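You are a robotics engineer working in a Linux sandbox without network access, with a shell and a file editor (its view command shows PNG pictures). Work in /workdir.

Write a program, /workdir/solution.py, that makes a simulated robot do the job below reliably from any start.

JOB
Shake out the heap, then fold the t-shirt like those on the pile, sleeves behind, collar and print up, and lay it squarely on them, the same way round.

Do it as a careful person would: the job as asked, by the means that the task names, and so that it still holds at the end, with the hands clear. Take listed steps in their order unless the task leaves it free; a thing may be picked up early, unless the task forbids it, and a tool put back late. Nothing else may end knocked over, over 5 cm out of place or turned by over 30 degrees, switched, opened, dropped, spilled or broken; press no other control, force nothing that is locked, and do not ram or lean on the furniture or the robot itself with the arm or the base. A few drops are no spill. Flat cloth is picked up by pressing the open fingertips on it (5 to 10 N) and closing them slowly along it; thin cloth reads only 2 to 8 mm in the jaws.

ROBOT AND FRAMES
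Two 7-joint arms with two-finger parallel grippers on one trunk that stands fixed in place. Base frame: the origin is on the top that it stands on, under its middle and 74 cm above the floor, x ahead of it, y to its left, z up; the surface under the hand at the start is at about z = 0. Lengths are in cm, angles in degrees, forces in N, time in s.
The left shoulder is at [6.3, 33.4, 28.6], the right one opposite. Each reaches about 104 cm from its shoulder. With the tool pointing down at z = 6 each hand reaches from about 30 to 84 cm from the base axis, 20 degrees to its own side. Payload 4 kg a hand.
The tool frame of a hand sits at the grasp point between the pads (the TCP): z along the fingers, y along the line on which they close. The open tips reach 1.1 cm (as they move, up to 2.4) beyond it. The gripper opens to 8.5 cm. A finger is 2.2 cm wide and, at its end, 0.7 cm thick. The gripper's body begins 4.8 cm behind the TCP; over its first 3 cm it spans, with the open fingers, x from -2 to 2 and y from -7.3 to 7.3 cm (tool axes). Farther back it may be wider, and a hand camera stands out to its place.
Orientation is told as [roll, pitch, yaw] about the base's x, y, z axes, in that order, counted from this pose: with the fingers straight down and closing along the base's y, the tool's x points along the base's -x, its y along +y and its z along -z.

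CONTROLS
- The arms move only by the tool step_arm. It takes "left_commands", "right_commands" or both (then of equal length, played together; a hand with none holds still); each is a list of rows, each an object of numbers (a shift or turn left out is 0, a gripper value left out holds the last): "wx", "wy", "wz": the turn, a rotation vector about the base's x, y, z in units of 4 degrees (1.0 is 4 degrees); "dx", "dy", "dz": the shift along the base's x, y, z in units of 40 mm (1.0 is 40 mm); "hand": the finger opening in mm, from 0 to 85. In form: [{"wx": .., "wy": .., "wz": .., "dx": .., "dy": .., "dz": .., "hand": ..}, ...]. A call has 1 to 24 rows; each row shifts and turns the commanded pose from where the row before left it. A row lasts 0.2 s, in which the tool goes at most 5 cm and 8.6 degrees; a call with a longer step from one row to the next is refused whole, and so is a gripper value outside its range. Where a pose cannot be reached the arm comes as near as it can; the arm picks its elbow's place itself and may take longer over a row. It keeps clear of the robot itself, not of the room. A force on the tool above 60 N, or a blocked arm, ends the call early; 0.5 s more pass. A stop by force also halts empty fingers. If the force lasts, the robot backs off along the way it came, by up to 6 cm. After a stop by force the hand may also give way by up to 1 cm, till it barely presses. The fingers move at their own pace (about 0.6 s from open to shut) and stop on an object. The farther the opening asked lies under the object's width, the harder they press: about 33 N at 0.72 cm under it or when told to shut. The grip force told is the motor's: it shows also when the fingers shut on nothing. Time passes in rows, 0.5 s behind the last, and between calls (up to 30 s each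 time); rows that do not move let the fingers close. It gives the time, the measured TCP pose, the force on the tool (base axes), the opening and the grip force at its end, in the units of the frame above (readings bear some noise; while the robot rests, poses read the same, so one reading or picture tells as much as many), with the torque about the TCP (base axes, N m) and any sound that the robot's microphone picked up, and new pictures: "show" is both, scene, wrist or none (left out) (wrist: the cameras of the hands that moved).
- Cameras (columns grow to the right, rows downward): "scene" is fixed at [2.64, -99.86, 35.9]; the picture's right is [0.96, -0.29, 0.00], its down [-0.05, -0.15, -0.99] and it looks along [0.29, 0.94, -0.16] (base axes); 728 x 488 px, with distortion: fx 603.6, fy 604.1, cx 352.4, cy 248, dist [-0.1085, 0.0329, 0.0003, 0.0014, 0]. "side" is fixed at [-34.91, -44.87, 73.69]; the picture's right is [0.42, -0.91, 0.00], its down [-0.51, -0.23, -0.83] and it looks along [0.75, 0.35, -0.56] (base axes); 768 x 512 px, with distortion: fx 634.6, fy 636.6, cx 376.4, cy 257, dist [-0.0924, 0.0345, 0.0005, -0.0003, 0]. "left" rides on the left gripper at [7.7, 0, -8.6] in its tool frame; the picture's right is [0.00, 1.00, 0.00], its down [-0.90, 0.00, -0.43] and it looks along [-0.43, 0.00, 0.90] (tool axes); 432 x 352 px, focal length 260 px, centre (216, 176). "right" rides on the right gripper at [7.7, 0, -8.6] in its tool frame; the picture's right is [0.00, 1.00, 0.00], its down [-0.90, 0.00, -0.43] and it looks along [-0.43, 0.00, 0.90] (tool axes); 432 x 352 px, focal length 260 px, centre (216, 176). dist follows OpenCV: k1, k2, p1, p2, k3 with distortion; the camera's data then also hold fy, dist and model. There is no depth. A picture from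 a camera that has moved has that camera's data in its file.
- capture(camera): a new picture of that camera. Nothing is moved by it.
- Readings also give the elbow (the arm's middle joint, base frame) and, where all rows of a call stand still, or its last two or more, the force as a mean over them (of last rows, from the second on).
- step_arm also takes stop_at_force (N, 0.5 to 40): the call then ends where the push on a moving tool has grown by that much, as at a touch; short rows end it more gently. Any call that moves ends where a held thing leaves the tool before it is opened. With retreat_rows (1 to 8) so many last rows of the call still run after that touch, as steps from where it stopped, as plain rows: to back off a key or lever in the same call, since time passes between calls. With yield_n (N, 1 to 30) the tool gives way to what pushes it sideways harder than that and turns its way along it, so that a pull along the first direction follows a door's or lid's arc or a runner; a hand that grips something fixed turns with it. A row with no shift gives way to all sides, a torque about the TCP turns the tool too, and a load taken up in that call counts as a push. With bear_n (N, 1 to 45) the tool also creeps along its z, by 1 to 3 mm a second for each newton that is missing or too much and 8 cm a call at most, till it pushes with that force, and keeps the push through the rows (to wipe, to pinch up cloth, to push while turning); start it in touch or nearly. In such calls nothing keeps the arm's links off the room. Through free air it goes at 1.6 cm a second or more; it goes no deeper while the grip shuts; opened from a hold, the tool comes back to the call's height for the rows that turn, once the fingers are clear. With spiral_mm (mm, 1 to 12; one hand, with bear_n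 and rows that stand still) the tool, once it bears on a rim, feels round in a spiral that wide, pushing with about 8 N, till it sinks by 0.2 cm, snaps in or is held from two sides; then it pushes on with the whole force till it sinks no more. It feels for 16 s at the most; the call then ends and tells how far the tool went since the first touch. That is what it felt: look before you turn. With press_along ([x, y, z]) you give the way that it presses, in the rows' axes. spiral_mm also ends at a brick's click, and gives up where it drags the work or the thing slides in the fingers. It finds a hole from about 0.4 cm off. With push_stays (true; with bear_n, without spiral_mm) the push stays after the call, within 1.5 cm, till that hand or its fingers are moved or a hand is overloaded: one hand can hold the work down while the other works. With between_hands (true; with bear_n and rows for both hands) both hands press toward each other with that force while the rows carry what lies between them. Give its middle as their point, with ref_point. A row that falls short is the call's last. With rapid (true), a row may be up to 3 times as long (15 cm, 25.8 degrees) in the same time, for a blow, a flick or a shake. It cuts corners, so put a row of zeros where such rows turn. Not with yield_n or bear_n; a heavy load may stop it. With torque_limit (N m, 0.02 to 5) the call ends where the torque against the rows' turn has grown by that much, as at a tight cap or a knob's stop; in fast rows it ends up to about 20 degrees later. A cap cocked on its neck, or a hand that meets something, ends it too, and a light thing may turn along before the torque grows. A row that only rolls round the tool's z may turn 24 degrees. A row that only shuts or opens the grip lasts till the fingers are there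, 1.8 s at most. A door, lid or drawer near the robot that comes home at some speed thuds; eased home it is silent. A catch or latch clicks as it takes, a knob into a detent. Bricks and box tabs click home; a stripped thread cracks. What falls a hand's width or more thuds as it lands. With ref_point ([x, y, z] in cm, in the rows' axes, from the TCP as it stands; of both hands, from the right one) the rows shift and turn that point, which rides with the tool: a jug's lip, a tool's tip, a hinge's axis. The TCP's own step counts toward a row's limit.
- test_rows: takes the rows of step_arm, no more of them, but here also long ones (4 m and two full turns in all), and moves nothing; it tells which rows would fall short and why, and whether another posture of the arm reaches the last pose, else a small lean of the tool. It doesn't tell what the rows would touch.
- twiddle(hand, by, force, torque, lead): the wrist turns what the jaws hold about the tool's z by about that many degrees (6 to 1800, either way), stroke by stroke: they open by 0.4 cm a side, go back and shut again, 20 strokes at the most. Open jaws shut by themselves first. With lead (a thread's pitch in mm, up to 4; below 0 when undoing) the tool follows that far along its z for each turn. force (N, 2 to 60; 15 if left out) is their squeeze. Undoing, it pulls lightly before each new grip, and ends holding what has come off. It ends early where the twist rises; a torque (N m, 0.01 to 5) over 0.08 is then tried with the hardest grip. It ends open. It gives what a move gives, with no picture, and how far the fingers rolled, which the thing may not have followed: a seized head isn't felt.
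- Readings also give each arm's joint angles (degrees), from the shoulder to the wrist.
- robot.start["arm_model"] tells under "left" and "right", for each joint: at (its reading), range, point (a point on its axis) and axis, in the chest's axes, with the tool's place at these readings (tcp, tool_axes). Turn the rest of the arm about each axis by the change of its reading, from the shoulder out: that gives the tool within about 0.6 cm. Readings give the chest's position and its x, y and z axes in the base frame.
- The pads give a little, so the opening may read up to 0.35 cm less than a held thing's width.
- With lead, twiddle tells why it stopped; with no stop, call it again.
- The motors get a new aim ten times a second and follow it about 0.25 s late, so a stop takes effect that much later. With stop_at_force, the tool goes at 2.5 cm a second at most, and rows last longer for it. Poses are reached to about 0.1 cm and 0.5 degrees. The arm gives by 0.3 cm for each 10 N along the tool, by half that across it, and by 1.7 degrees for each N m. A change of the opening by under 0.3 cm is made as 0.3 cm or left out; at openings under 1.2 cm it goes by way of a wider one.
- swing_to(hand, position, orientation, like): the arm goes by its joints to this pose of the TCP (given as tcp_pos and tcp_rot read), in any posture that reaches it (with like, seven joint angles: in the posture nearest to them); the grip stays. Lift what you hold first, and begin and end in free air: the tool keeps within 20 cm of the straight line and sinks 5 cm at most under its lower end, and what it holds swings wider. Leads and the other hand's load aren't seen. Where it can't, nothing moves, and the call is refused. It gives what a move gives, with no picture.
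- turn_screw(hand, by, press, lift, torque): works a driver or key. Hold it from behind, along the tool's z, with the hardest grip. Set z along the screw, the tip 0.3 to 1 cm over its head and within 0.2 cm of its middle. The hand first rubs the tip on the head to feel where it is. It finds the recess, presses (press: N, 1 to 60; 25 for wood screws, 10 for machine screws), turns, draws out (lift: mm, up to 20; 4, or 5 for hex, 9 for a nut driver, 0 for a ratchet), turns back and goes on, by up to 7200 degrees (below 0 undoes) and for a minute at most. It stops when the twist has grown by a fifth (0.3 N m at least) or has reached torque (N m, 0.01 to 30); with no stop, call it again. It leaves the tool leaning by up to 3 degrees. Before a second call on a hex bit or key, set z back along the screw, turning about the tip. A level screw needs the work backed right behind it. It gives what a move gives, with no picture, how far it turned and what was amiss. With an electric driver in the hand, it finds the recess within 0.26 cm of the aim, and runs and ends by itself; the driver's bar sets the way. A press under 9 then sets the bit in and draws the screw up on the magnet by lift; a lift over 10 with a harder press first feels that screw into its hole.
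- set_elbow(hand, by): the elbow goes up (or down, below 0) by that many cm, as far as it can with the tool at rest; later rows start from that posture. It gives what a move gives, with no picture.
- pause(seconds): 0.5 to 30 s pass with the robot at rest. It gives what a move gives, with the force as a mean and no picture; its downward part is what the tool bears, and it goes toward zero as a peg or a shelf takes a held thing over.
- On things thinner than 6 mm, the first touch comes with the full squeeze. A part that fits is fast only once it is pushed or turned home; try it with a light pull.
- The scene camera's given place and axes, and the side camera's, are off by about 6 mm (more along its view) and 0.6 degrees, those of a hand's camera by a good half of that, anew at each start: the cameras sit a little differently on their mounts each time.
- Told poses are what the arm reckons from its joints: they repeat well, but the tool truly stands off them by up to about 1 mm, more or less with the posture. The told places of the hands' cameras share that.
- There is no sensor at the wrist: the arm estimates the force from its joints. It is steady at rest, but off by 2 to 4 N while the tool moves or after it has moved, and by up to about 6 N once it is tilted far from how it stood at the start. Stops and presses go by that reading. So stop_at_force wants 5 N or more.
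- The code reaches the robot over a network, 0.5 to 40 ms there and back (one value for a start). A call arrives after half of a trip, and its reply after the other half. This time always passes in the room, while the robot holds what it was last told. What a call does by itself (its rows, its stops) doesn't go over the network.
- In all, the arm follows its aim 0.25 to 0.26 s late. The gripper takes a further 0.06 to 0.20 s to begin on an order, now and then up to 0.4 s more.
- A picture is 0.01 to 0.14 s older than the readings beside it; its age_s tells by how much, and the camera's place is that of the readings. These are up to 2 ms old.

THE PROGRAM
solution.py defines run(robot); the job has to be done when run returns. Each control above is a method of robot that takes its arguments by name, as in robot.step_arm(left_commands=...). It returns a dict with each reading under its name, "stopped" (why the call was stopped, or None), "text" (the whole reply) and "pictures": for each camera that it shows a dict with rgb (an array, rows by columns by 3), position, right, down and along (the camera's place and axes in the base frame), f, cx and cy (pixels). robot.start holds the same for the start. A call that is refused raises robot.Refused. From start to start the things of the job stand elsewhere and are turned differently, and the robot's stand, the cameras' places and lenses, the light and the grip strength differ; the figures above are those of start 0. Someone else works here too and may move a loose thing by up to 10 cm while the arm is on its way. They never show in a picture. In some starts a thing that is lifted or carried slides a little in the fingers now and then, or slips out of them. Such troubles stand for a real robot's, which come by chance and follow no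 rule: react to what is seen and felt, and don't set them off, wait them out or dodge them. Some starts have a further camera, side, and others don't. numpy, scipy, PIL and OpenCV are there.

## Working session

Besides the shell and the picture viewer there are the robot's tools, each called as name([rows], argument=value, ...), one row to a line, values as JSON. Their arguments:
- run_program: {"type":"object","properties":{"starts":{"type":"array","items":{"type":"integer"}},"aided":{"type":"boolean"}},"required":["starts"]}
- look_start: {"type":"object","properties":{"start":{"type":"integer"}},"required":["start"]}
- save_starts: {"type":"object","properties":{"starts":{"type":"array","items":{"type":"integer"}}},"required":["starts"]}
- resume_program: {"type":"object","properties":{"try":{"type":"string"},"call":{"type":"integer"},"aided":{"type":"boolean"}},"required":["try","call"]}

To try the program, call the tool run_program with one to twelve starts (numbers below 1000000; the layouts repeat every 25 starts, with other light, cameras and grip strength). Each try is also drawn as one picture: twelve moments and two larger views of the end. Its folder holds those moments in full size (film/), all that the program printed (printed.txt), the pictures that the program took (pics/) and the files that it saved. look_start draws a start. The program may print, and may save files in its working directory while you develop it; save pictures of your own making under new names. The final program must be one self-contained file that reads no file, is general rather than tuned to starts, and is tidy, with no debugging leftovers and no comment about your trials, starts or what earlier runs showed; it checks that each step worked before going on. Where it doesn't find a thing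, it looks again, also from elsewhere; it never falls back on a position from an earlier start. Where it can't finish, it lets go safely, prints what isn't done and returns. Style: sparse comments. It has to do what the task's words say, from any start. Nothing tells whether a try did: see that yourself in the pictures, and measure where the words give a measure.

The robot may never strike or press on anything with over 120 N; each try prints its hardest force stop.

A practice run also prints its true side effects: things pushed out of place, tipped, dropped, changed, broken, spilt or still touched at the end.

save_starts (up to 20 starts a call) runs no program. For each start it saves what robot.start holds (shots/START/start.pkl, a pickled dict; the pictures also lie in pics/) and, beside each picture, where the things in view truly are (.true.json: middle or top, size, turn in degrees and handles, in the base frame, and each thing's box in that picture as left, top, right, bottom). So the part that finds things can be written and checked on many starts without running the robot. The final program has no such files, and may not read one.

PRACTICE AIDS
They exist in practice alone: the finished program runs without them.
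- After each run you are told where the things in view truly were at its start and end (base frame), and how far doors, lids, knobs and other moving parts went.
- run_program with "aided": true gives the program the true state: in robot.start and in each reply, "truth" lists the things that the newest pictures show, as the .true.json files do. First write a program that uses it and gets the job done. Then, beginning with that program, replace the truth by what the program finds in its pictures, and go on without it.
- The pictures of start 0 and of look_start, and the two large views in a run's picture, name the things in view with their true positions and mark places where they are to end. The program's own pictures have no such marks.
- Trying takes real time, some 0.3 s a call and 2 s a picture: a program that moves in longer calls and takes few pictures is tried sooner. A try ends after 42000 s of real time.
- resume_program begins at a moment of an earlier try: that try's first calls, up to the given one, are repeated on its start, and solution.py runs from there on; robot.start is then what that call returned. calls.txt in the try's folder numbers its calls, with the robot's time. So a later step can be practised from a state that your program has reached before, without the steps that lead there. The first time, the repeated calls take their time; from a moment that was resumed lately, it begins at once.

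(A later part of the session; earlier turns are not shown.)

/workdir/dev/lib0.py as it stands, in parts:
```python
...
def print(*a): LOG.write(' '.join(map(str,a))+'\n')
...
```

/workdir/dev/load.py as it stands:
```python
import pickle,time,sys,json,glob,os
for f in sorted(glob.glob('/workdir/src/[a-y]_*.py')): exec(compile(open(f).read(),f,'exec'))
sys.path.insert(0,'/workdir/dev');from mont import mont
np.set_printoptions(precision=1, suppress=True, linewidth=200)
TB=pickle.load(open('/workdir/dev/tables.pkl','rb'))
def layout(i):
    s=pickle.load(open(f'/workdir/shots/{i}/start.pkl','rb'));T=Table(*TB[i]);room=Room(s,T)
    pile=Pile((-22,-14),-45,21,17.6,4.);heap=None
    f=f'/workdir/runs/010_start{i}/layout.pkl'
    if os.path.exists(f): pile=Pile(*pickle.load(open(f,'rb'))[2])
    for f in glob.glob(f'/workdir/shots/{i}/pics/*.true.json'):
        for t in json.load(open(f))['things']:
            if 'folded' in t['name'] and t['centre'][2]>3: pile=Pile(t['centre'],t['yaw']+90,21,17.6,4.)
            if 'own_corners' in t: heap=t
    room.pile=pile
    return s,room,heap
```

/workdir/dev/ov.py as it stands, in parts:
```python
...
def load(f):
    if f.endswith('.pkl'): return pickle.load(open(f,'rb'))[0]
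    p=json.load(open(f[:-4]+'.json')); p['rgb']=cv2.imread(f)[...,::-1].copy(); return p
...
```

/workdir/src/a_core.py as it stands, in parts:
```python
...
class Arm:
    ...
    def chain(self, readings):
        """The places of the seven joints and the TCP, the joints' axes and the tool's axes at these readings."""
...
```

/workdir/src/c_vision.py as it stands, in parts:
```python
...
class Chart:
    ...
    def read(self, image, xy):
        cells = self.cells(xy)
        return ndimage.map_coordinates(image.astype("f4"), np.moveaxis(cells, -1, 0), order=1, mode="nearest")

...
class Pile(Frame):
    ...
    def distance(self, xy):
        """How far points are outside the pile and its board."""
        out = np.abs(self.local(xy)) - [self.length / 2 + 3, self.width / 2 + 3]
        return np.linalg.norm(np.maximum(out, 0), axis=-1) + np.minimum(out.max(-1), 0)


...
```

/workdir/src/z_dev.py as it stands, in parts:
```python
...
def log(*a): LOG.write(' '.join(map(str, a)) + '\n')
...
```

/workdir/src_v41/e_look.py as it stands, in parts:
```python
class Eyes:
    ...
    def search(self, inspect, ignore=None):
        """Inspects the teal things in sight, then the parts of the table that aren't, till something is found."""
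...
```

```bash
cd /workdir; cat dev/t13.py; ls runs | tail -14; grep -n -E "CASE|CAN|RESULT|RETRY|PILE|TABLE" runs/042_start609/log.txt | cut -c1-420
```

```text
exec(open('/workdir/dev/load.py').read())
import re
def seg(p): return np.vstack([np.linspace(p[i],p[j],21) for i,j in ((1,3),(3,5),(5,7))])
for d in sorted(glob.glob('/workdir/runs/042_start*')):
    n=int(d.split('start')[-1]);st,room,_=layout(n%25);last={};seen=set();prev=''
    for l in open(d+'/log.txt'):
        for h,p,q in re.findall(r'([lr]) (\[[^]]*\]) F\[[^]]*\] w\S+ q(\[[^]]*\])',l): last[h]=np.array(eval(q))
        if l.startswith('#'): prev=l.split()[4] if len(l.split())>4 else ''
        if l.startswith('RETRY') or (l.startswith('#') and 'release>_follow' in l and n in (20,21,627,643,644)):
            if l.startswith('RETRY'): last['l']=np.array(eval(re.search(r'left_joint angles: (\[[^]]*\])',l)[1]))
            a,_,ta=room.arms['left'].chain(last['l']);b,_,tb=room.arms['right'].chain(last['r'])
            key=tuple((last['l']/6).round())
            if key in seen: continue
            seen.add(key)
            D=distance.cdist(seg(a),seg(b));m=from_segments(seg(a),[(*Room.FIXED[0][:2],0)]);hd=from_segments(seg(a),[(*Room.FIXED[2][:2],0)])
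            B=room.arms['left'].balls(a[3:4],a[7:8],ta[None]);c=room.clearance('left',B)[0]
            print(n,'STUCK' if l.startswith('RETRY') else 'free ',a[7],'arms %.1f'%D.min(),np.unravel_index(D.argmin(),D.shape)[0],'mast %.1f @%d'%(m.min(),m.argmin()),seg(a)[m.argmin()],'head %.1f'%hd.min(),'model %.1f ball %d'%(c.min(),c.argmin()))
041_start644
041_start649
042_start20
042_start21
042_start609
042_start612
042_start626
042_start627
042_start628
042_start633
042_start635
042_start643
042_start644
042_start649
1:TABLE [88.6  9.7] -45.5
28:PILE [-19.1 -11.1] [-44.6  22.4  18.7   3.7]
29:CASE 0 [39.   7.3] 109 plans [62, 63, 64, 65, 65, 68, 68, 69]
37:CAN False 62 spare 0.0
41:CAN False 63 spare 0.0
45:CAN True 64 spare -0.5
54:RETRY 2 t: 107.5 / left_tcp_pos: [-19.55, -3.73, 14.86] / left_tcp_rot: [45.0, 34.9, 17.3] / left_force: [-0.3, 0.5, -0.1] / left_moment: [-0.04, 0.4, -0.06] / left_width: 3.53 / left_finger_force: 0.0 / left_joint angles: [95.0, 50.7, -4.0, 85.3, -39.6, 83.5, 98.2] / left_elbow: [3.69, 0.59, 55.31] / right_tcp_pos: [-31.41, -11.68, 17.83] / right_tcp_rot: [3.5, -15.4, 44.9] / right_force: [0.8, 0.0, -0.3] / right
56:RESULT ok
58:RETRY 2 t: 110.7 / left_tcp_pos: [-19.59, -3.71, 15.29] / left_tcp_rot: [45.1, 34.9, 17.3] / left_force: [-0.5, 1.4, 0.3] / left_moment: [-0.32, 0.02, -0.08] / left_width: 8.5 / left_finger_force: 0.1 / left_joint angles: [95.0, 50.3, -4.2, 85.2, -39.5, 83.8, 97.8] / left_elbow: [3.7, 0.7, 55.51] / left hand out of reach, approached as far as the arm can: row 1 (row 1: the arm would meet the other arm; short by 4.
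60:RETRY 1 t: 111.4 / left_tcp_pos: [-19.59, -3.71, 15.29] / left_tcp_rot: [45.1, 34.9, 17.3] / left_force: [-0.4, 1.4, 0.3] / left_moment: [-0.32, 0.03, -0.08] / left_width: 8.5 / left_finger_force: 0.2 / left_joint angles: [95.0, 50.3, -4.2, 85.2, -39.5, 83.8, 97.8] / left_elbow: [3.7, 0.7, 55.51] / left hand out of reach, approached as far as the arm can: row 1 (row 1: the arm would meet the other arm; short by 4.
62:RETRY 0 t: 112.2 / left_tcp_pos: [-19.59, -3.71, 15.29] / left_tcp_rot: [45.1, 34.9, 17.3] / left_force: [-0.4, 1.4, 0.3] / left_moment: [-0.32, 0.03, -0.08] / left_width: 8.5 / left_finger_force: 0.0 / left_joint angles: [95.0, 50.3, -4.2, 85.2, -39.5, 83.8, 97.8] / left_elbow: [3.7, 0.7, 55.51] / left hand out of reach, approached as far as the arm can: row 1 (row 1: the arm would meet the other arm; short by 4.
65:RETRY 2 t: 113.7 / left_tcp_pos: [-19.59, -3.71, 15.29] / left_tcp_rot: [45.1, 34.9, 17.3] / left_force: [-0.5, 1.4, 0.2] / left_moment: [-0.32, 0.03, -0.08] / left_width: 8.5 / left_finger_force: 0.0 / left_joint angles: [95.0, 50.3, -4.2, 85.2, -39.5, 83.8, 97.8] / left_elbow: [3.7, 0.7, 55.51] / left hand out of reach, approached as far as the arm can: row 1 (row 1: the arm would meet the other arm; short by 4.
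67:RETRY 1 t: 114.4 / left_tcp_pos: [-19.59, -3.71, 15.29] / left_tcp_rot: [45.1, 34.9, 17.3] / left_force: [-0.5, 1.4, 0.2] / left_moment: [-0.31, 0.04, -0.08] / left_width: 8.5 / left_finger_force: 0.0 / left_joint angles: [95.0, 50.3, -4.2, 85.2, -39.5, 83.8, 97.8] / left_elbow: [3.7, 0.7, 55.51] / left hand out of reach, approached as far as the arm can: row 1 (row 1: the arm would meet the other arm; short by 4.
69:RETRY 0 t: 115.2 / left_tcp_pos: [-19.59, -3.71, 15.29] / left_tcp_rot: [45.1, 34.9, 17.3] / left_force: [-0.4, 1.4, 0.2] / left_moment: [-0.31, 0.03, -0.09] / left_width: 8.5 / left_finger_force: 0.1 / left_joint angles: [95.0, 50.3, -4.2, 85.2, -39.5, 83.8, 97.8] / left_elbow: [3.7, 0.7, 55.51] / left hand out of reach, approached as far as the arm can: row 1 (row 1: the arm would meet the other arm; short by 4.
72:RETRY 2 t: 117.6 / left_tcp_pos: [-19.59, -3.71, 15.29] / left_tcp_rot: [45.1, 34.9, 17.3] / left_force: [-0.4, 1.4, 0.2] / left_moment: [-0.31, 0.04, -0.08] / left_width: 8.5 / left_finger_force: 0.1 / left_joint angles: [95.0, 50.3, -4.2, 85.2, -39.5, 83.8, 97.8] / left_elbow: [3.7, 0.7, 55.51] / left hand out of reach, approached as far as the arm can: row 1 (row 1: the arm would meet the other arm; short by 4.
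74:RETRY 1 t: 118.3 / left_tcp_pos: [-19.59, -3.71, 15.29] / left_tcp_rot: [45.1, 34.9, 17.3] / left_force: [-0.4, 1.4, 0.3] / left_moment: [-0.31, 0.03, -0.08] / left_width: 8.5 / left_finger_force: 0.1 / left_joint angles: [95.0, 50.3, -4.2, 85.2, -39.5, 83.8, 97.8] / left_elbow: [3.7, 0.7, 55.51] / left hand out of reach, approached as far as the arm can: row 1 (row 1: the arm would meet the other arm; short by 4.
76:RETRY 0 t: 119.1 / left_tcp_pos: [-19.59, -3.71, 15.29] / left_tcp_rot: [45.1, 34.9, 17.3] / left_force: [-0.4, 1.4, 0.3] / left_moment: [-0.31, 0.04, -0.08] / left_width: 8.5 / left_finger_force: 0.0 / left_joint angles: [95.0, 50.3, -4.2, 85.2, -39.5, 83.8, 97.8] / left_elbow: [3.7, 0.7, 55.51] / left hand out of reach, approached as far as the arm can: row 1 (row 1: the arm would meet the other arm; short by 4.
79:RETRY 2 t: 122.0 / left_tcp_pos: [-19.59, -3.71, 15.29] / left_tcp_rot: [45.1, 34.9, 17.3] / left_force: [-0.5, 1.4, 0.2] / left_moment: [-0.31, 0.03, -0.08] / left_width: 8.5 / left_finger_force: 0.0 / left_joint angles: [95.0, 50.3, -4.2, 85.2, -39.5, 83.8, 97.8] / left_elbow: [3.7, 0.7, 55.51] / left hand out of reach, approached as far as the arm can: row 1 (row 1: the arm would meet the other arm; short by 2.
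81:RETRY 1 t: 122.7 / left_tcp_pos: [-19.59, -3.71, 15.29] / left_tcp_rot: [45.1, 34.9, 17.3] / left_force: [-0.4, 1.4, 0.2] / left_moment: [-0.32, 0.04, -0.08] / left_width: 8.5 / left_finger_force: 0.1 / left_joint angles: [95.0, 50.3, -4.2, 85.2, -39.5, 83.8, 97.8] / left_elbow: [3.7, 0.7, 55.51] / left hand out of reach, approached as far as the arm can: row 1 (row 1: the arm would meet the other arm; short by 2.
83:RETRY 0 t: 123.4 / left_tcp_pos: [-19.59, -3.71, 15.29] / left_tcp_rot: [45.1, 34.9, 17.3] / left_force: [-0.4, 1.4, 0.2] / left_moment: [-0.31, 0.04, -0.08] / left_width: 8.5 / left_finger_force: 0.0 / left_joint angles: [95.0, 50.3, -4.2, 85.2, -39.5, 83.8, 97.8] / left_elbow: [3.7, 0.7, 55.51] / left hand out of reach, approached as far as the arm can: row 1 (row 1: the arm would meet the other arm; short by 2.
86:RETRY 2 t: 125.0 / left_tcp_pos: [-19.59, -3.71, 15.29] / left_tcp_rot: [45.1, 34.9, 17.3] / left_force: [-0.4, 1.4, 0.3] / left_moment: [-0.32, 0.03, -0.07] / left_width: 8.5 / left_finger_force: 0.0 / left_joint angles: [95.0, 50.3, -4.2, 85.2, -39.5, 83.8, 97.8] / left_elbow: [3.7, 0.7, 55.51] / left hand out of reach, approached as far as the arm can: row 1 (row 1: the arm would meet the other arm; short by 4.
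88:RETRY 1 t: 125.7 / left_tcp_pos: [-19.59, -3.71, 15.29] / left_tcp_rot: [45.1, 34.9, 17.3] / left_force: [-0.4, 1.4, 0.2] / left_moment: [-0.31, 0.04, -0.08] / left_width: 8.5 / left_finger_force: 0.1 / left_joint angles: [95.0, 50.3, -4.2, 85.2, -39.5, 83.8, 97.8] / left_elbow: [3.7, 0.7, 55.51] / left hand out of reach, approached as far as the arm can: row 1 (row 1: the arm would meet the other arm; short by 4.
90:RETRY 0 t: 126.4 / left_tcp_pos: [-19.59, -3.71, 15.29] / left_tcp_rot: [45.1, 34.9, 17.3] / left_force: [-0.5, 1.4, 0.2] / left_moment: [-0.31, 0.04, -0.08] / left_width: 8.5 / left_finger_force: 0.0 / left_joint angles: [95.0, 50.3, -4.2, 85.2, -39.5, 83.8, 97.8] / left_elbow: [3.7, 0.7, 55.51] / left hand out of reach, approached as far as the arm can: row 1 (row 1: the arm would meet the other arm; short by 4.
93:RETRY 2 t: 128.5 / left_tcp_pos: [-19.59, -3.71, 15.29] / left_tcp_rot: [45.1, 34.9, 17.3] / left_force: [-0.4, 1.4, 0.2] / left_moment: [-0.31, 0.04, -0.09] / left_width: 8.5 / left_finger_force: 0.0 / left_joint angles: [95.0, 50.3, -4.2, 85.2, -39.5, 83.8, 97.8] / left_elbow: [3.7, 0.7, 55.51] / left hand out of reach, approached as far as the arm can: row 1 (row 1: the arm would meet the other arm; short by 4.
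95:RETRY 1 t: 129.3 / left_tcp_pos: [-19.59, -3.71, 15.29] / left_tcp_rot: [45.1, 34.9, 17.3] / left_force: [-0.4, 1.4, 0.3] / left_moment: [-0.32, 0.04, -0.09] / left_width: 8.5 / left_finger_force: 0.0 / left_joint angles: [95.0, 50.3, -4.2, 85.2, -39.5, 83.8, 97.8] / left_elbow: [3.7, 0.7, 55.51] / left hand out of reach, approached as far as the arm can: row 1 (row 1: the arm would meet the other arm; short by 4.
97:RETRY 0 t: 130.0 / left_tcp_pos: [-19.59, -3.71, 15.29] / left_tcp_rot: [45.1, 34.9, 17.3] / left_force: [-0.4, 1.5, 0.3] / left_moment: [-0.32, 0.04, -0.08] / left_width: 8.5 / left_finger_force: 0.0 / left_joint angles: [95.0, 50.3, -4.2, 85.2, -39.5, 83.8, 97.8] / left_elbow: [3.7, 0.7, 55.51] / left hand out of reach, approached as far as the arm can: row 1 (row 1: the arm would meet the other arm; short by 4.
100:RETRY 2 t: 131.6 / left_tcp_pos: [-19.59, -3.71, 15.29] / left_tcp_rot: [45.1, 34.9, 17.3] / left_force: [-0.4, 1.4, 0.2] / left_moment: [-0.31, 0.04, -0.08] / left_width: 8.5 / left_finger_force: 0.1 / left_joint angles: [95.0, 50.3, -4.2, 85.2, -39.5, 83.8, 97.8] / left_elbow: [3.7, 0.7, 55.51] / left hand out of reach, approached as far as the arm can: row 1 (row 1: the arm would meet the other arm; short by 4
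102:RETRY 1 t: 132.3 / left_tcp_pos: [-19.59, -3.71, 15.29] / left_tcp_rot: [45.1, 34.9, 17.3] / left_force: [-0.5, 1.5, 0.2] / left_moment: [-0.31, 0.03, -0.08] / left_width: 8.5 / left_finger_force: 0.0 / left_joint angles: [95.0, 50.3, -4.2, 85.2, -39.5, 83.8, 97.8] / left_elbow: [3.7, 0.7, 55.51] / left hand out of reach, approached as far as the arm can: row 1 (row 1: the arm would meet the other arm; short by 4
104:RETRY 0 t: 133.0 / left_tcp_pos: [-19.59, -3.71, 15.29] / left_tcp_rot: [45.1, 34.9, 17.3] / left_force: [-0.4, 1.5, 0.3] / left_moment: [-0.32, 0.03, -0.08] / left_width: 8.5 / left_finger_force: 0.1 / left_joint angles: [95.0, 50.3, -4.2, 85.2, -39.5, 83.8, 97.8] / left_elbow: [3.7, 0.7, 55.51] / left hand out of reach, approached as far as the arm can: row 1 (row 1: the arm would meet the other arm; short by 4
107:RETRY 2 t: 135.8 / left_tcp_pos: [-19.59, -3.71, 15.29] / left_tcp_rot: [45.1, 34.9, 17.3] / left_force: [-0.4, 1.4, 0.3] / left_moment: [-0.32, 0.03, -0.08] / left_width: 8.5 / left_finger_force: 0.0 / left_joint angles: [95.0, 50.3, -4.2, 85.2, -39.5, 83.8, 97.8] / left_elbow: [3.7, 0.7, 55.51] / left hand out of reach, approached as far as the arm can: row 1 (row 1: the arm would meet the other arm; short by 4
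109:RETRY 1 t: 136.5 / left_tcp_pos: [-19.59, -3.71, 15.29] / left_tcp_rot: [45.1, 34.9, 17.3] / left_force: [-0.4, 1.4, 0.3] / left_moment: [-0.32, 0.03, -0.07] / left_width: 8.5 / left_finger_force: 0.0 / left_joint angles: [95.0, 50.3, -4.2, 85.2, -39.5, 83.8, 97.8] / left_elbow: [3.7, 0.7, 55.51] / left hand out of reach, approached as far as the arm can: row 1 (row 1: the arm would meet the other arm; short by 4
111:RETRY 0 t: 137.2 / left_tcp_pos: [-19.59, -3.71, 15.29] / left_tcp_rot: [45.1, 34.9, 17.3] / left_force: [-0.5, 1.5, 0.3] / left_moment: [-0.31, 0.03, -0.07] / left_width: 8.5 / left_finger_force: 0.0 / left_joint angles: [95.0, 50.3, -4.2, 85.2, -39.5, 83.8, 97.8] / left_elbow: [3.7, 0.7, 55.51] / left hand out of reach, approached as far as the arm can: row 1 (row 1: the arm would meet the other arm; short by 4
114:RETRY 2 t: 138.9 / left_tcp_pos: [-19.59, -3.71, 15.29] / left_tcp_rot: [45.1, 34.9, 17.3] / left_force: [-0.4, 1.5, 0.3] / left_moment: [-0.31, 0.04, -0.08] / left_width: 8.5 / left_finger_force: 0.0 / left_joint angles: [95.0, 50.3, -4.2, 85.2, -39.5, 83.8, 97.8] / left_elbow: [3.7, 0.7, 55.51] / left hand out of reach, approached as far as the arm can: row 1 (row 1: the arm would meet the other arm; short by 3
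116:RETRY 1 t: 139.6 / left_tcp_pos: [-19.59, -3.71, 15.29] / left_tcp_rot: [45.1, 34.9, 17.3] / left_force: [-0.4, 1.4, 0.3] / left_moment: [-0.31, 0.03, -0.08] / left_width: 8.5 / left_finger_force: 0.0 / left_joint angles: [95.0, 50.3, -4.2, 85.2, -39.5, 83.8, 97.8] / left_elbow: [3.7, 0.7, 55.51] / left hand out of reach, approached as far as the arm can: row 1 (row 1: the arm would meet the other arm; short by 3
118:RETRY 0 t: 140.4 / left_tcp_pos: [-19.59, -3.71, 15.29] / left_tcp_rot: [45.1, 34.9, 17.3] / left_force: [-0.4, 1.4, 0.3] / left_moment: [-0.31, 0.03, -0.08] / left_width: 8.5 / left_finger_force: 0.1 / left_joint angles: [95.0, 50.3, -4.2, 85.2, -39.5, 83.8, 97.8] / left_elbow: [3.7, 0.7, 55.51] / left hand out of reach, approached as far as the arm can: row 1 (row 1: the arm would meet the other arm; short by 3
136:CASE 1 [36.9 15.3] 133 plans [63, 65, 66, 67, 67, 70, 70, 71]
142:CAN True 63 spare 0.0
154:RETRY 2 t: 222.7 / left_tcp_pos: [-19.33, -3.71, 15.38] / left_tcp_rot: [46.4, -30.5, 72.6] / left_force: [-0.1, 1.6, 0.8] / left_moment: [-0.29, 0.12, 0.19] / left_width: 3.46 / left_finger_force: 0.0 / left_joint angles: [95.8, 49.5, -2.9, 85.4, -39.4, 83.9, 14.4] / left_elbow: [3.28, 1.13, 55.92] / right_tcp_pos: [-31.12, -11.62, 18.0] / right_tcp_rot: [4.1, -14.2, 44.1] / right_force: [-0.4, 0.0, 0.4] / right
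156:RESULT ok
157:CASE 2 [35.1 14.7] 99 plans [62, 63, 63, 64, 65, 67, 67, 69]
160:RETRY 2 t: 245.0 / left_tcp_pos: [-19.33, -3.65, 15.58] / left_tcp_rot: [46.1, -30.2, 72.7] / left_force: [-0.3, 2.2, 0.2] / left_moment: [-0.24, 0.19, 0.11] / left_width: 4.48 / left_finger_force: 0.1 / left_joint angles: [95.9, 49.0, -2.9, 85.7, -39.3, 83.7, 14.2] / left_elbow: [3.31, 1.4, 56.19] / right_tcp_pos: [-31.1, -11.69, 17.9] / right_tcp_rot: [4.1, -14.2, 44.1] / right_force: [0.3, -1.2, 1.8] / right_m
163:RETRY 1 t: 246.5 / left_tcp_pos: [-19.33, -3.65, 15.58] / left_tcp_rot: [46.1, -30.2, 72.7] / left_force: [-0.3, 2.3, 0.2] / left_moment: [-0.24, 0.18, 0.11] / left_width: 4.48 / left_finger_force: 0.0 / left_joint angles: [95.9, 49.0, -2.9, 85.7, -39.3, 83.7, 14.2] / left_elbow: [3.31, 1.4, 56.19] / right_tcp_pos: [-31.1, -11.69, 17.9] / right_tcp_rot: [4.1, -14.2, 44.1] / right_force: [0.3, -1.1, 1.8] / right_m
166:RETRY 0 t: 248.1 / left_tcp_pos: [-19.33, -3.65, 15.58] / left_tcp_rot: [46.1, -30.2, 72.7] / left_force: [-0.2, 2.2, 0.2] / left_moment: [-0.24, 0.18, 0.11] / left_width: 4.48 / left_finger_force: 0.1 / left_joint angles: [95.9, 49.0, -2.9, 85.7, -39.3, 83.7, 14.2] / left_elbow: [3.31, 1.4, 56.19] / right_tcp_pos: [-31.1, -11.68, 17.9] / right_tcp_rot: [4.1, -14.2, 44.1] / right_force: [0.3, -1.1, 1.8] / right_m
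168:RESULT a hand fell short t: 248.8
178:CASE 3 [37.6 14.5] 101 plans [62, 64, 64, 66, 66, 67, 68, 69]
181:RETRY 2 t: 268.1 / left_tcp_pos: [-19.33, -3.65, 15.58] / left_tcp_rot: [46.1, -30.2, 72.7] / left_force: [-0.3, 2.2, 0.3] / left_moment: [-0.25, 0.17, 0.1] / left_width: 4.48 / left_finger_force: 0.1 / left_joint angles: [95.9, 49.0, -2.9, 85.7, -39.3, 83.7, 14.2] / left_elbow: [3.31, 1.4, 56.19] / right_tcp_pos: [-31.1, -11.69, 17.9] / right_tcp_rot: [4.1, -14.2, 44.1] / right_force: [0.2, -1.0, 1.8] / right_mo
184:RETRY 1 t: 269.6 / left_tcp_pos: [-19.33, -3.65, 15.58] / left_tcp_rot: [46.1, -30.2, 72.7] / left_force: [-0.3, 2.2, 0.3] / left_moment: [-0.25, 0.17, 0.1] / left_width: 4.48 / left_finger_force: 0.2 / left_joint angles: [95.9, 49.0, -2.9, 85.7, -39.3, 83.7, 14.2] / left_elbow: [3.31, 1.4, 56.19] / right_tcp_pos: [-31.1, -11.69, 17.9] / right_tcp_rot: [4.1, -14.2, 44.1] / right_force: [0.2, -1.1, 1.8] / right_mo
187:RETRY 0 t: 271.1 / left_tcp_pos: [-19.33, -3.65, 15.58] / left_tcp_rot: [46.1, -30.2, 72.7] / left_force: [-0.3, 2.2, 0.3] / left_moment: [-0.25, 0.17, 0.1] / left_width: 4.48 / left_finger_force: 0.1 / left_joint angles: [95.9, 49.0, -2.9, 85.7, -39.3, 83.7, 14.2] / left_elbow: [3.31, 1.4, 56.19] / right_tcp_pos: [-31.1, -11.69, 17.9] / right_tcp_rot: [4.1, -14.2, 44.1] / right_force: [0.3, -1.1, 1.8] / right_mo
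189:RESULT a hand fell short t: 271.9
```

```bash
cd /workdir; cat > dev/t14.py <<'EOF'
exec(open('/workdir/dev/load.py').read())
import re
def seg(p): return np.vstack([np.linspace(p[i],p[j],21) for i,j in ((0,1),(1,3),(3,5),(5,7))])
for d in sorted(glob.glob('/workdir/runs/042_start*')):
    n=int(d.split('start')[-1]);st,room,_=layout(n%25);last={};seen=set();prev=''
    for l in open(d+'/log.txt'):
        for h,p,q in re.findall(r'([lr]) (\[[^]]*\]) F\[[^]]*\] w\S+ q(\[[^]]*\])',l): last[h]=np.array(eval(q))
        if l.startswith('RETRY') or (l.startswith('#') and ('carry' in l or 'release' in l)):
            if l.startswith('RETRY'): last['l']=np.array(eval(re.search(r'left_joint angles: (\[[^]]*\])',l)[1]))
            a,_,ta=room.arms['left'].chain(last['l']);b,_,tb=room.arms['right'].chain(last['r'])
            key=tuple((last['l']/8).round())+(l[0],)
            if key in seen: continue
            seen.add(key)
            D=distance.cdist(seg(a),seg(b));i,j=np.unravel_index(D.argmin(),D.shape)
            if D.min()<14 or l[0]=='R': print(n,'STUCK' if l.startswith('RETRY') else 'free ',a[7],'arms %.1f'%D.min(),divmod(i,21),divmod(j,21),seg(a)[i],seg(b)[j])
print(room.arms['right'].points)
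EOF
python3 dev/t14.py | sed 's/np.int64//g' | head -70
```

```text
20 free  [-15.4  -7.4   8.2] arms 13.5 ((2), (20)) ((1), (5)) [ -1.5 -18.   33.7] [  1.3 -30.6  37.7]
20 free  [-16.   -7.1  18.6] arms 12.9 ((2), (20)) ((1), (9)) [ -2.  -17.6  44.1] [  0.6 -30.   46.5]
20 free  [-15.3  -7.7   7.9] arms 13.7 ((2), (20)) ((1), (5)) [ -0.6 -16.9  33.5] [  1.  -30.   37.3]
20 free  [-15.2  -7.4  14.7] arms 12.8 ((2), (20)) ((1), (8)) [ -0.6 -16.7  40.4] [ -0.5 -29.1  43.6]
20 free  [-16.   -7.3  18.4] arms 12.5 ((2), (20)) ((1), (9)) [ -1.1 -16.6  43.9] [ -0.5 -28.9  45.9]
20 free  [ 13.  -13.   28.9] arms 14.0 ((3), (20)) ((3), (20)) [ 13.  -13.   28.9] [  0.2 -18.5  28.7]
20 free  [-15.   -7.5   8.3] arms 13.4 ((2), (20)) ((1), (5)) [ -1.2 -18.1  33.9] [  1.3 -30.6  37.7]
20 free  [-15.   -8.1  18.1] arms 12.1 ((2), (20)) ((1), (9)) [ -1.2 -18.3  43.8] [  0.6 -30.   46.5]
21 free  [-21.8  -7.5   8.4] arms 14.0 ((3), (20)) ((3), (20)) [-21.8  -7.5   8.4] [-28.9 -19.6   8.8]
21 free  [-22.   -7.9  19.1] arms 13.5 ((3), (20)) ((3), (20)) [-22.   -7.9  19.1] [-29.1 -19.4  19.3]
21 free  [  0.9 -15.2  28.9] arms 13.9 ((3), (20)) ((3), (20)) [  0.9 -15.2  28.9] [ -5.8 -27.4  29.1]
21 free  [-10.8 -11.5  20.3] arms 12.7 ((2), (20)) ((1), (9)) [  4.1 -19.   46.4] [  5.3 -31.6  47.4]
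21 free  [-22.3  -7.5   8.4] arms 12.9 ((3), (20)) ((3), (20)) [-22.3  -7.5   8.4] [-28.6 -18.8   9.1]
21 free  [-21.9  -8.1  18.1] arms 13.4 ((3), (20)) ((3), (20)) [-21.9  -8.1  18.1] [-28.8 -19.6  18.8]
21 free  [-22.   -7.8   8.4] arms 13.3 ((3), (20)) ((3), (20)) [-22.   -7.8   8.4] [-28.9 -19.1   9.2]
21 free  [-21.2  -7.9  18.3] arms 13.6 ((3), (20)) ((3), (20)) [-21.2  -7.9  18.3] [-29.  -19.   19.4]
21 free  [44.4  4.1 23.8] arms 13.6 ((3), (20)) ((3), (20)) [44.4  4.1 23.8] [31.   1.6 24.1]
609 free  [-19.8  -4.4   6.8] arms 13.4 ((2), (19)) ((1), (2)) [ -0.1 -20.3  25.9] [  3.9 -31.5  32. ]
609 free  [-19.8  -3.5   6.8] arms 13.5 ((3), (20)) ((3), (20)) [-19.8  -3.5   6.8] [-30.5 -11.6   7.6]
609 free  [-19.5  -3.8  14.9] arms 11.1 ((2), (20)) ((1), (4)) [ -1.3 -21.   32.9] [  2.8 -30.8  36.1]
609 free  [-19.7  -3.8  15. ] arms 11.1 ((2), (20)) ((1), (4)) [ -1.  -21.   32.6] [  2.8 -30.8  36.1]
609 STUCK [-19.5  -3.7  14.9] arms 11.2 ((2), (20)) ((1), (4)) [ -1.  -20.9  32.8] [  2.8 -30.8  36.1]
609 STUCK [-19.6  -3.7  15.3] arms 11.1 ((2), (20)) ((1), (4)) [ -1.1 -20.9  33.2] [  2.8 -30.8  36.1]
609 free  [-19.4  -3.8   7.1] arms 13.4 ((2), (19)) ((1), (3)) [ -0.9 -20.   27. ] [  2.9 -30.9  33.7]
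609 free  [-19.   -3.6  15. ] arms 11.2 ((2), (20)) ((1), (4)) [ -1.  -20.8  33.4] [  2.9 -30.9  36.2]
609 free  [-19.4  -3.7  15.1] arms 11.2 ((2), (20)) ((1), (5)) [ -1.4 -20.9  33.5] [  2.1 -30.5  38.1]
609 STUCK [-19.3  -3.7  15.4] arms 11.1 ((2), (20)) ((1), (5)) [ -1.2 -20.8  33.8] [  2.1 -30.5  38.1]
612 free  [-14.9  -5.2   8.3] arms 12.0 ((2), (20)) ((1), (4)) [ -1.1 -20.   31.7] [  1.7 -31.   35.6]
612 free  [-15.5  -5.9  11.2] arms 11.3 ((2), (20)) ((1), (5)) [ -1.6 -20.1  35. ] [  1.3 -30.7  37.7]
612 STUCK [-15.1  -5.4  10.8] arms 11.4 ((2), (20)) ((1), (5)) [ -1.3 -20.2  34.3] [  1.3 -30.7  37.7]
612 STUCK [-15.1  -5.5  11.2] arms 11.7 ((2), (20)) ((1), (5)) [ -1.3 -20.1  34.7] [  2.  -30.8  38. ]
612 free  [41.7 -1.7 24.4] arms 13.3 ((2), (4)) ((2), (20)) [29.4 11.1 60.2] [21.3  1.9 55.2]
612 free  [ -3.9 -22.1  28.9] arms 13.6 ((3), (20)) ((3), (20)) [ -3.9 -22.1  28.9] [-15.6 -29.   28.9]
612 free  [ -6.8 -18.3  24.5] arms 13.1 ((2), (20)) ((1), (12)) [  4.3 -17.2  53.4] [  3.3 -30.3  53.5]
612 free  [-15.1  -5.6   8.4] arms 12.1 ((2), (20)) ((1), (4)) [ -2.2 -20.6  32.1] [  2.1 -31.3  35.9]
612 free  [-15.6  -5.3  11.9] arms 12.0 ((2), (20)) ((1), (5)) [ -2.6 -20.7  35.5] [  2.8 -30.9  38.4]
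612 free  [-15.5  -5.2  11.7] arms 12.1 ((2), (20)) ((1), (5)) [ -2.6 -20.6  35.3] [  2.8 -30.9  38.4]
612 STUCK [-15.5  -5.6  12.2] arms 12.3 ((2), (20)) ((1), (5)) [ -2.6 -20.7  35.9] [  2.7 -31.4  38.5]
612 free  [-15.7  -5.4  14.9] arms 11.9 ((2), (20)) ((1), (6)) [ -2.6 -20.5  38.5] [  2.3 -31.1  40.5]
612 STUCK [-15.5  -5.6  14.7] arms 11.8 ((2), (20)) ((1), (6)) [ -2.5 -20.6  38.5] [  2.3 -31.1  40.5]
626 free  [ 17.3 -38.9   8.2] arms 14.0 ((3), (17)) ((0), (0)) [ 18.9 -37.1  12.1] [  6.  -33.   15.7]
626 free  [ 18.2 -38.7  17.7] arms 13.5 ((3), (20)) ((0), (3)) [ 18.2 -38.7  17.7] [  6.  -33.1  17.7]
626 free  [ 18.4 -39.1   8.6] arms 13.9 ((3), (20)) ((3), (20)) [ 18.4 -39.1   8.6] [ 25.7 -50.9   8.7]
626 free  [ 18.4 -38.3  17.4] arms 13.5 ((3), (20)) ((0), (2)) [ 18.4 -38.3  17.4] [  6. -33.  17.]
626 free  [48.7 -4.5 24.2] arms 14.0 ((3), (20)) ((3), (20)) [48.7 -4.5 24.2] [ 39.6 -15.   24.3]
626 free  [ 18.3 -38.9   8.1] arms 13.4 ((3), (20)) ((3), (20)) [ 18.3 -38.9   8.1] [ 25.  -50.6   8.7]
626 free  [ 18.8 -38.6  17.5] arms 14.0 ((3), (20)) ((0), (2)) [ 18.8 -38.6  17.5] [  6. -33.  17.]
626 free  [ 18.8 -38.6  17.5] arms 13.9 ((3), (20)) ((0), (2)) [ 18.8 -38.6  17.5] [  6. -33.  17.]
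627 free  [44.9  8.9 24.5] arms 13.9 ((3), (20)) ((3), (20)) [44.9  8.9 24.5] [31.4  5.5 24.5]
627 free  [-25.5  -4.3   7.8] arms 13.6 ((3), (20)) ((3), (20)) [-25.5  -4.3   7.8] [-33.3 -15.2   9.5]
627 free  [-25.7  -4.4  17.9] arms 13.9 ((3), (20)) ((3), (20)) [-25.7  -4.4  17.9] [-33.5 -15.9  19.2]
627 STUCK [-19.7  -6.4  18.3] arms 16.3 ((3), (20)) ((3), (20)) [-19.7  -6.4  18.3] [-32.9 -16.1  19.1]
627 free  [ -3.8 -12.1  29. ] arms 13.7 ((3), (20)) ((3), (20)) [ -3.8 -12.1  29. ] [-10.4 -24.1  28.9]
627 free  [-25.4  -4.1   7.4] arms 13.6 ((3), (20)) ((3), (20)) [-25.4  -4.1   7.4] [-33.  -15.2   9.2]
628 free  [-17.   -7.2   6.6] arms 13.3 ((2), (20)) ((1), (3)) [ -0.1 -18.8  29.8] [  3.  -31.1  33.8]
628 free  [-17.4  -7.1  13.8] arms 12.1 ((2), (20)) ((1), (6)) [ -0.6 -19.   36.9] [  1.8 -30.4  40.2]
628 free  [-17.   -7.   13.5] arms 12.2 ((2), (20)) ((1), (6)) [ -0.1 -19.   36.5] [  1.8 -30.4  40.2]
628 STUCK [-17.3  -7.2  13.7] arms 12.1 ((2), (20)) ((1), (6)) [ -0.5 -19.   36.8] [  1.8 -30.4  40.2]
628 free  [-17.9  -7.4   7. ] arms 13.1 ((2), (20)) ((1), (4)) [ -0.8 -19.1  30. ] [  1.9 -30.6  35.5]
628 free  [-17.4  -7.   13.5] arms 12.3 ((2), (20)) ((1), (6)) [ -0.8 -18.8  36.9] [  1.8 -30.4  40.2]
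633 free  [ -8.  -26.3  27.5] arms 14.0 ((3), (9)) ((1), (8)) [ -4.8 -20.3  43.2] [  3.9 -31.   45.2]
633 free  [-18.9  -8.1   7.9] arms 12.9 ((2), (20)) ((1), (4)) [ -0.7 -19.2  30.4] [  1.9 -30.7  35.6]
633 free  [-18.5  -7.6  14.2] arms 12.1 ((2), (20)) ((1), (6)) [ -0.7 -19.   36.9] [  1.6 -30.4  40.1]
633 free  [-18.8  -7.1  14.2] arms 12.2 ((2), (20)) ((1), (6)) [ -0.8 -18.9  36.5] [  1.6 -30.4  40.1]
633 STUCK [-18.4  -7.5  14.3] arms 12.0 ((2), (20)) ((1), (6)) [ -0.6 -19.   36.7] [  1.6 -30.4  40.1]
633 free  [46.  14.8 24.7] arms 14.0 ((3), (20)) ((3), (20)) [46.  14.8 24.7] [33.7  8.2 24.2]
633 free  [ -8.8 -25.6  27.3] arms 13.9 ((3), (20)) ((3), (20)) [ -8.8 -25.6  27.3] [-21.  -32.2  27.7]
633 free  [-18.2  -7.8  12.4] arms 11.9 ((2), (20)) ((1), (5)) [ -0.3 -19.3  35. ] [  1.7 -30.6  37.9]
633 free  [-18.4  -7.4  12.3] arms 12.2 ((2), (20)) ((1), (5)) [ -0.3 -19.   34.6] [  1.7 -30.6  37.9]
633 STUCK [-18.4  -7.6  12.1] arms 12.1 ((2), (20)) ((1), (5)) [ -0.5 -19.2  34.6] [  1.7 -30.6  37.9]
```

```bash
cd /workdir; ls runs/041_start644 | head -20 | tr '\n' ' '; echo; for d in runs/041_* runs/042_*; do echo -n "$d: "; grep -h "^PILE" $d/log.txt | awk '{print $NF}' | tr -d ']' | tr '\n' ' '; grep -h "^SURVEY" $d/log.txt | sed 's/.*bare/bare/' | tr '\n' ' '; echo; done; cat runs/041_start644/printed.txt | head
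```

```text
calls.txt film film.png log.txt look_0.pkl look_1.pkl look_10.pkl look_11.pkl look_12.pkl look_13.pkl look_14.pkl look_15.pkl look_16.pkl look_17.pkl look_18.pkl look_19.pkl look_2.pkl look_20.pkl look_3.pkl look_4.pkl 
runs/041_start625: 4.7 4.5 4.6 4.6 4.3 bare [10.   9.3 11.7  9. ] [ 11.7 -57.2   4.3] bare [10.   9.3 11.7  9. ] [ 11.8 -57.4   4.4] 
runs/041_start626: 4.9 4.8 4.7 4.9 4.9 4.8 4.9 4.9 4.8 4.9 4.8  4.9 4.8 4.8  4.9 4.9 
runs/041_start627: 4.1 4.9 4.9 4.9 bare [10.8  9.5 11.5  9.1] [-27.3 -10.3   3.7] 
runs/041_start628: 3.6 4.7 4.9 4.8 4.9 bare [10.9  9.3 11.9  9.1] [-23.7 -12.2   3.7] bare [10.9  9.2 12.   9.1] [-23.7 -12.6   3.8] 
runs/041_start632: 4.1 4.1 3.9 4.1 bare [10.4  9.5 11.7  9.1] [ 32.1 -42.3   3.2] 
runs/041_start633: 4.2 4.3 bare [11.2  9.1 11.9  9.2] [-24.  -13.1   3.3] bare [11.2  9.1 11.9  9.2] [-24.  -13.1   3.3] bare [11.2  9.1 11.9  9.2] [-24.  -13.1   3.3] bare [11.2  9.1 11.9  9.2] [-24.  -13.1   3.3] 
runs/041_start635: 4.3 4.1 4.3 4.1 bare [10.3  9.4 11.7  8.9] [ 23.8 -44.7   3.3] bare [10.4  9.4 11.8  9. ] [ 23.8 -45.3   3.5] 
runs/041_start636: 3.9 3.7 3.9 3.8 bare [10.4  9.1 11.7  9. ] [ 10.1 -55.9   3.4] bare [10.5  9.2 11.7  9. ] [  9.6 -56.6   3.4] 
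runs/041_start638: 4.5 4.2 4.3 bare [10.5  9.3 11.5  8.9] [ 33.8 -41.9   4.1] 
runs/041_start643: 4.4 4.5 4.7 4.5 4.6 4.6 bare [10.7  9.5 11.6  9.2] [-22.2 -13.    3. ] bare [10.7  9.4 11.6  9.2] [-22.3 -13.    3. ] 
runs/041_start644: 3.9 3.9 3.8 bare [ 9.7  9.3 11.7  8.6] [-22.3 -14.8   4.6] 
runs/041_start649: 4.6 4.8 bare [10.6  8.8 11.9  9. ] [-21.6  -8.7   4.4] bare [10.6  8.8 11.9  9. ] [-21.6  -8.7   4.4] bare [10.6  8.8 11.9  9. ] [-21.6  -8.7   4.4] bare [10.6  8.8 11.9  9. ] [-21.6  -8.7   4.4] 
runs/042_start20: 4.7 
runs/042_start21: 5.2 
runs/042_start609: 3.7 
runs/042_start612: 4.8 
runs/042_start626: 4.9 
runs/042_start627: 4.7 
runs/042_start628: 3.5 
runs/042_start633: 4.2 
runs/042_start635: 4.8 
runs/042_start643:  
runs/042_start644: 3.7 
runs/042_start649: 5.4 
Not done: the shirt is not folded and on the pile (None).
```

```bash
cd /workdir; cp -r src src_v42; cat dev/ed.py; cat dev/fakeall.sh; cat dev/fake.py | head -70; cat dev/r0.py dev/v2.py dev/r9.py
```

```text
def sub(f,a,b):
    f='/workdir/src/'+f if '/' not in f else f
    s=open(f).read();assert s.count(a)==1,(f,a,s.count(a));open(f,'w').write(s.replace(a,b,1))
def cut(f,a,b,new):
    f='/workdir/src/'+f if '/' not in f else f
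    s=open(f).read();i=s.index(a);j=s.index(b,i) if b else len(s);open(f,'w').write(s[:i]+new+s[j:])
cd /workdir; mkdir -p dev/fk; (seq ${1:-0} ${2:-24}) | OPENBLAS_NUM_THREADS=1 xargs -P2 -I{} sh -c 'python3 dev/fake.py {} > dev/fk/{}.txt 2>&1'
for i in $(seq ${1:-0} ${2:-24}); do echo "$i $(grep FRAME dev/fk/$i.txt | tail -1 | sed 's/FRAME (array//') $(grep HISTORY dev/fk/$i.txt | tr -d "',[]" | sed 's/HISTORY//;s/side /s/g') $(grep TROUBLE dev/fk/$i.txt | sort | uniq -c | cut -c6-90 | tr '\n' ' ') $(tail -1 dev/fk/$i.txt | cut -c1-80)"; done
# dry run without the simulator: python3 dev/fake.py START [v]
import sys,pickle,json,glob,numpy as np
N=int(sys.argv[1]);src=open('/workdir/solution.py').read().replace("if INRUN and 'start' in os.getcwd() else 0",f"if 0 else {N}").replace("def dump(name, obj): pickle","def dump(name, obj): return\ndef dump2(name, obj): pickle")
exec(compile(src,'solution.py','exec'))
if len(sys.argv)<3:
    _log=log
    def log(*a):
        if not str(a[0]).startswith('#'): _log(*a)
def disc(c,r): return np.array(c)+r*heading(np.arange(0,360,15)).T
class Fake:
    class Refused(Exception): pass
    def __init__(s):
        s.start=pickle.load(open(f'/workdir/shots/{N%25}/start.pkl','rb'));s.s=dict(s.start);s.s['stopped']=None;s.n=0
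        T=[t for f in glob.glob(f'/workdir/shots/{N%25}/pics/*.true.json') for t in json.load(open(f))['things'] if 'own_corners' in t][0]
        c=np.array(T['own_corners'])[2:,:2];s.F=Frame(c.mean(0),bearing(c[0]-c[1])+90);s.poly=[(0,12.3),(6,7),(9.5,0),(8,-9),(0,-12.3),(-6,-6),(-8,2),(-5,9)]
        f=f'/workdir/runs/010_start{N%25}/layout.pkl';s.pile=Pile(*pickle.load(open(f,'rb'))[2]) if os.path.exists(f) else Pile((-20,-15),-45,21,18,4);s.folded=set();s.seam=False;s.stacked=False
    def step_arm(s,**kw):
        for h in HANDS:
            rows=kw.get(h+'_commands',[]);assert len(rows)<=24
            for r in rows:
                d=np.array([r.get(k,0) for k in('dx','dy','dz')])*4;w=np.array([r.get(k,0) for k in('wx','wy','wz')])*4
                assert kw.get('rapid') or (np.linalg.norm(d)<=5 and np.linalg.norm(w)<=8.6),(d,w)
                s.s[h+'_tcp_pos']=list(s.s[h+'_tcp_pos']+d);s.s[h+'_tcp_rot']=list((Rotation.from_rotvec(w,degrees=True)*Rotation.from_euler('xyz',s.s[h+'_tcp_rot'],degrees=True)).as_euler('xyz',degrees=True))
                if 'hand' in r: s.s[h+'_width']=max(r['hand']/10,.6);s.s[h+'_finger_force']=30*(r['hand']==0)
        return dict(s.s)
    def pause(s,**k): return dict(s.s)
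    set_elbow=swing_to=pause
    def test_rows(s,**k): return {}
    def capture(s,camera):
        if camera not in HANDS: return {'pictures':s.start['pictures']}
        R=Rotation.from_euler('xyz',s.s[camera+'_tcp_rot'],degrees=True).as_matrix()@DOWN_POSE
        p=dict(position=s.s[camera+'_tcp_pos']+R@CAMERA_AT,right=R@CAMERA_AXES[0],down=R@CAMERA_AXES[1],along=R@CAMERA_AXES[2],f=260,cx=216,cy=176)
        im=np.full((352,432,3),140,'u1');y,x=np.mgrid[:352,:432];d=((x-216)/260)[...,None]*p['right']+((y-176)/260)[...,None]*p['down']+p['along']
        def fill(F,o,z,col):
            uv=F.local(p['position']+d*((z-p['position'][2])/np.minimum(d[...,2:],-1e-3)));m=np.zeros((800,800),'u1');cv2.fillPoly(m,[(np.array(o)*10+400).astype('i4')],1)
            im[cv2.remap(m,(uv[...,0]*10+400).astype('f4'),(uv[...,1]*10+400).astype('f4'),0)>0]=col
        if not s.stacked: fill(s.F,s.poly,.4,(60,140,140))
        if getattr(s,'sun',0) and not s.stacked: fill(s.F,disc((7,0),3.5),.4,(230,190,50))
        if s.seam: fill(s.F,mirrored([(-11.2,15.5),(-10.9,15.5)]),.4,(40,100,100))
        z=7 if s.stacked else 4;fill(s.pile,mirrored([(-10.5,8.8),(10.5,8.8)]),z,(60,140,140));fill(s.pile,disc((-4,0),3),z,(230,190,50));p['rgb']=im
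        return {'pictures':{camera:p}}
Rig.safe_rows=lambda r,h,w:len(w[h])-1
FK=Fake();LAST=[0]
_wrap(Job,'expect',lambda j,r,f,*a:LAST.__setitem__(0,f))
def _rel(hands,r,ways,*a):
    j=JOB[0];m=j.history[-1];s=FK;s.seam=False
    if m=='draw':
        w=list(ways.values())[0];P=s.F.world(s.poly);d=np.linalg.norm(P-w[0,:2],axis=1);P=P+np.clip(1.1-d/25,.15,1)[:,None]*(w[-1,:2]-w[0,:2]);s.F=Frame(P.mean(0),0);s.poly=cv2.convexHull(s.F.local(P).astype('f4'))[:,0]
    if m=='tips': s.F=LAST[0];s.poly=mirrored([(-13,16),(11,16),(17,23.5)]);s.seam=True
    if m=='hem': s.F=LAST[0];s.folded=set()
    if m.startswith('side'): s.folded.add(int(m[5:]))
    if m=='hem' or m.startswith('side'): s.poly=np.vstack([(np.array([(-21.7,9.2),(20,9.2),NECK,(19.8,0)] if k in s.folded else PATTERN[:3]+[(10,20),(14.5,18)]+PATTERN[4:])*[1,k])[::k] for k in(1,-1)])
    if m=='half': s.F=Frame(s.F.world((-1,0)),s.F.angle+180);s.poly=mirrored([(-.5,9.2),(20,9.2),NECK,(19.8,0)]);s.sun=True
    if m=='stack': s.stacked=True
    if m=='off': s.stacked=False;s.sun=0;s.F=Frame(j.places.middle,20);s.poly=[(0,12.3),(6,7),(9.5,0),(8,-9),(0,-12.3),(-6,-6),(-8,2),(-5,9)]
_wrap(Hands,'release',_rel);MOST_MOVES=22;after=lambda j:0
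run(FK);print(N,f'{time.time()-T0:.0f}s')
# resumed-run harness
RUNNO = int(os.path.basename(os.getcwd())[:3]) if INRUN else 0
def resumed(robot, src):
    robot = Spy(robot); d = f'/workdir/runs/{src}'
    job = Job.__new__(Job)
    st = pickle.load(open(f'/workdir/shots/{START%25}/start.pkl', 'rb'))
    if 'arm_model' in robot.start: st = robot.start
    job.room = Room(st, Table(*pickle.load(open(d + '/v000.pkl', 'rb'))[4]))
    p = pickle.load(open(d + '/pile.pkl', 'rb')); dump('pile', p)
    job.room.pile = Pile(p['centre'], p['angle'], p['length'], p['width'], p['top'])
    job.rig = Rig(robot, job.room); job.eyes, job.planner = Eyes(job.rig), Planner(job.room); job.hands = Hands(job.rig, job.eyes)
    job.places = job.expected = job.frame = job.bare = job.laid = None; job.shaken = []; job.folded, job.halved = frozenset(), False; job.history = []
    JOB.append(job); job.rig.settle(); job.eyes.confirm = lambda *a: None
    return job
SN = []
def snap(job, hand, tag, cams=('scene', 'side'), r=24):
    p = job.rig.now(hand)[:3] * [1, 1, .55]; ims = []
    for cam in cams:
        try: pic = job.rig.picture(cam)
        except Exception: continue
        u, v = project(pic, p); k = pic['f'] * r / rays(pic, p)[2]
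        M = np.array([[k / 140, 0, u - k], [0, k / 140, v - k]], 'f4')
        im = cv2.warpAffine(pic['rgb'][..., ::-1], M, (280, 280), flags=cv2.WARP_INVERSE_MAP | cv2.INTER_CUBIC)
        cv2.putText(im, f'{RUNNO} {tag}', (2, 13), 0, .45, (0, 0, 255), 1); cv2.imwrite(f'snap_{len(SN):02d}.png', im); SN.append(1)
MOST_MOVES=10
def where(job, tag):
    l, r = (job.rig.now(h) for h in HANDS); m = (l[:3] + r[:3]) / 2; F = Frame(m, bearing(l - r) - 90); t = job.rig.robot.truth; P = job.room.pile
    if t: log('WHERE', tag, 'hands', P.local(m), round(m[2], 1), round(wrap(F.angle - P.angle)), 'w', job.rig.width('left'), job.rig.width('right'), 'rel', *[np.r_[F.local(p), p[2]] for p in t['own_corners'] + [t['neck'], t['centre']]])
_carry = Hands.carry
CUTS = (11, 14, 16, 18)
def _carry2(self, ways, part=slice(1, None), step=4.8):
    if JOB[0].history[-1] != 'stack' or not INRUN: return _carry(self, ways, part, step)
    w = ways['right']; n = len(w); lo, hi, _ = part.indices(n); cuts = sorted({lo, hi} | {k for k in CUTS if lo < k < hi})
    for i, j in zip(cuts, cuts[1:]):
        _carry(self, ways, slice(i, j), step)
        snap(JOB[0], 'right', f'{START} {j}', ('side',) if 'side' in self.rig.robot.start['pictures'] and w[-1, 0] < 0 and j > 4 else ('scene',), 22); where(JOB[0], j)
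Hands.carry = _carry2
def _rel(hands, r, *a):
    if JOB[0].history[-1] == 'stack': snap(JOB[0], 'right', 'released', ('scene',), 22); where(JOB[0], 'released')
_wrap(Hands, 'release', _rel)
_wrap(Rig, 'can_follow', lambda r, ok, w: log('CAN', ok))
def run(robot):
    src = {601: ('039_start601', Frame((50, -11.3), -31))}[START]
    job = resumed(robot, src[0]); job.halved = True
    job.expect(src[1], mirrored([(-12, 11), (12, 11)]))
    job.places = Places(job.room, job.planner)
    for k in range(STEPS):
        try:
            if job.step(): log('DONE'); break
            if job.bare: after(job)
        except Trouble: job.hands.let_go()
STEPS = 3
```

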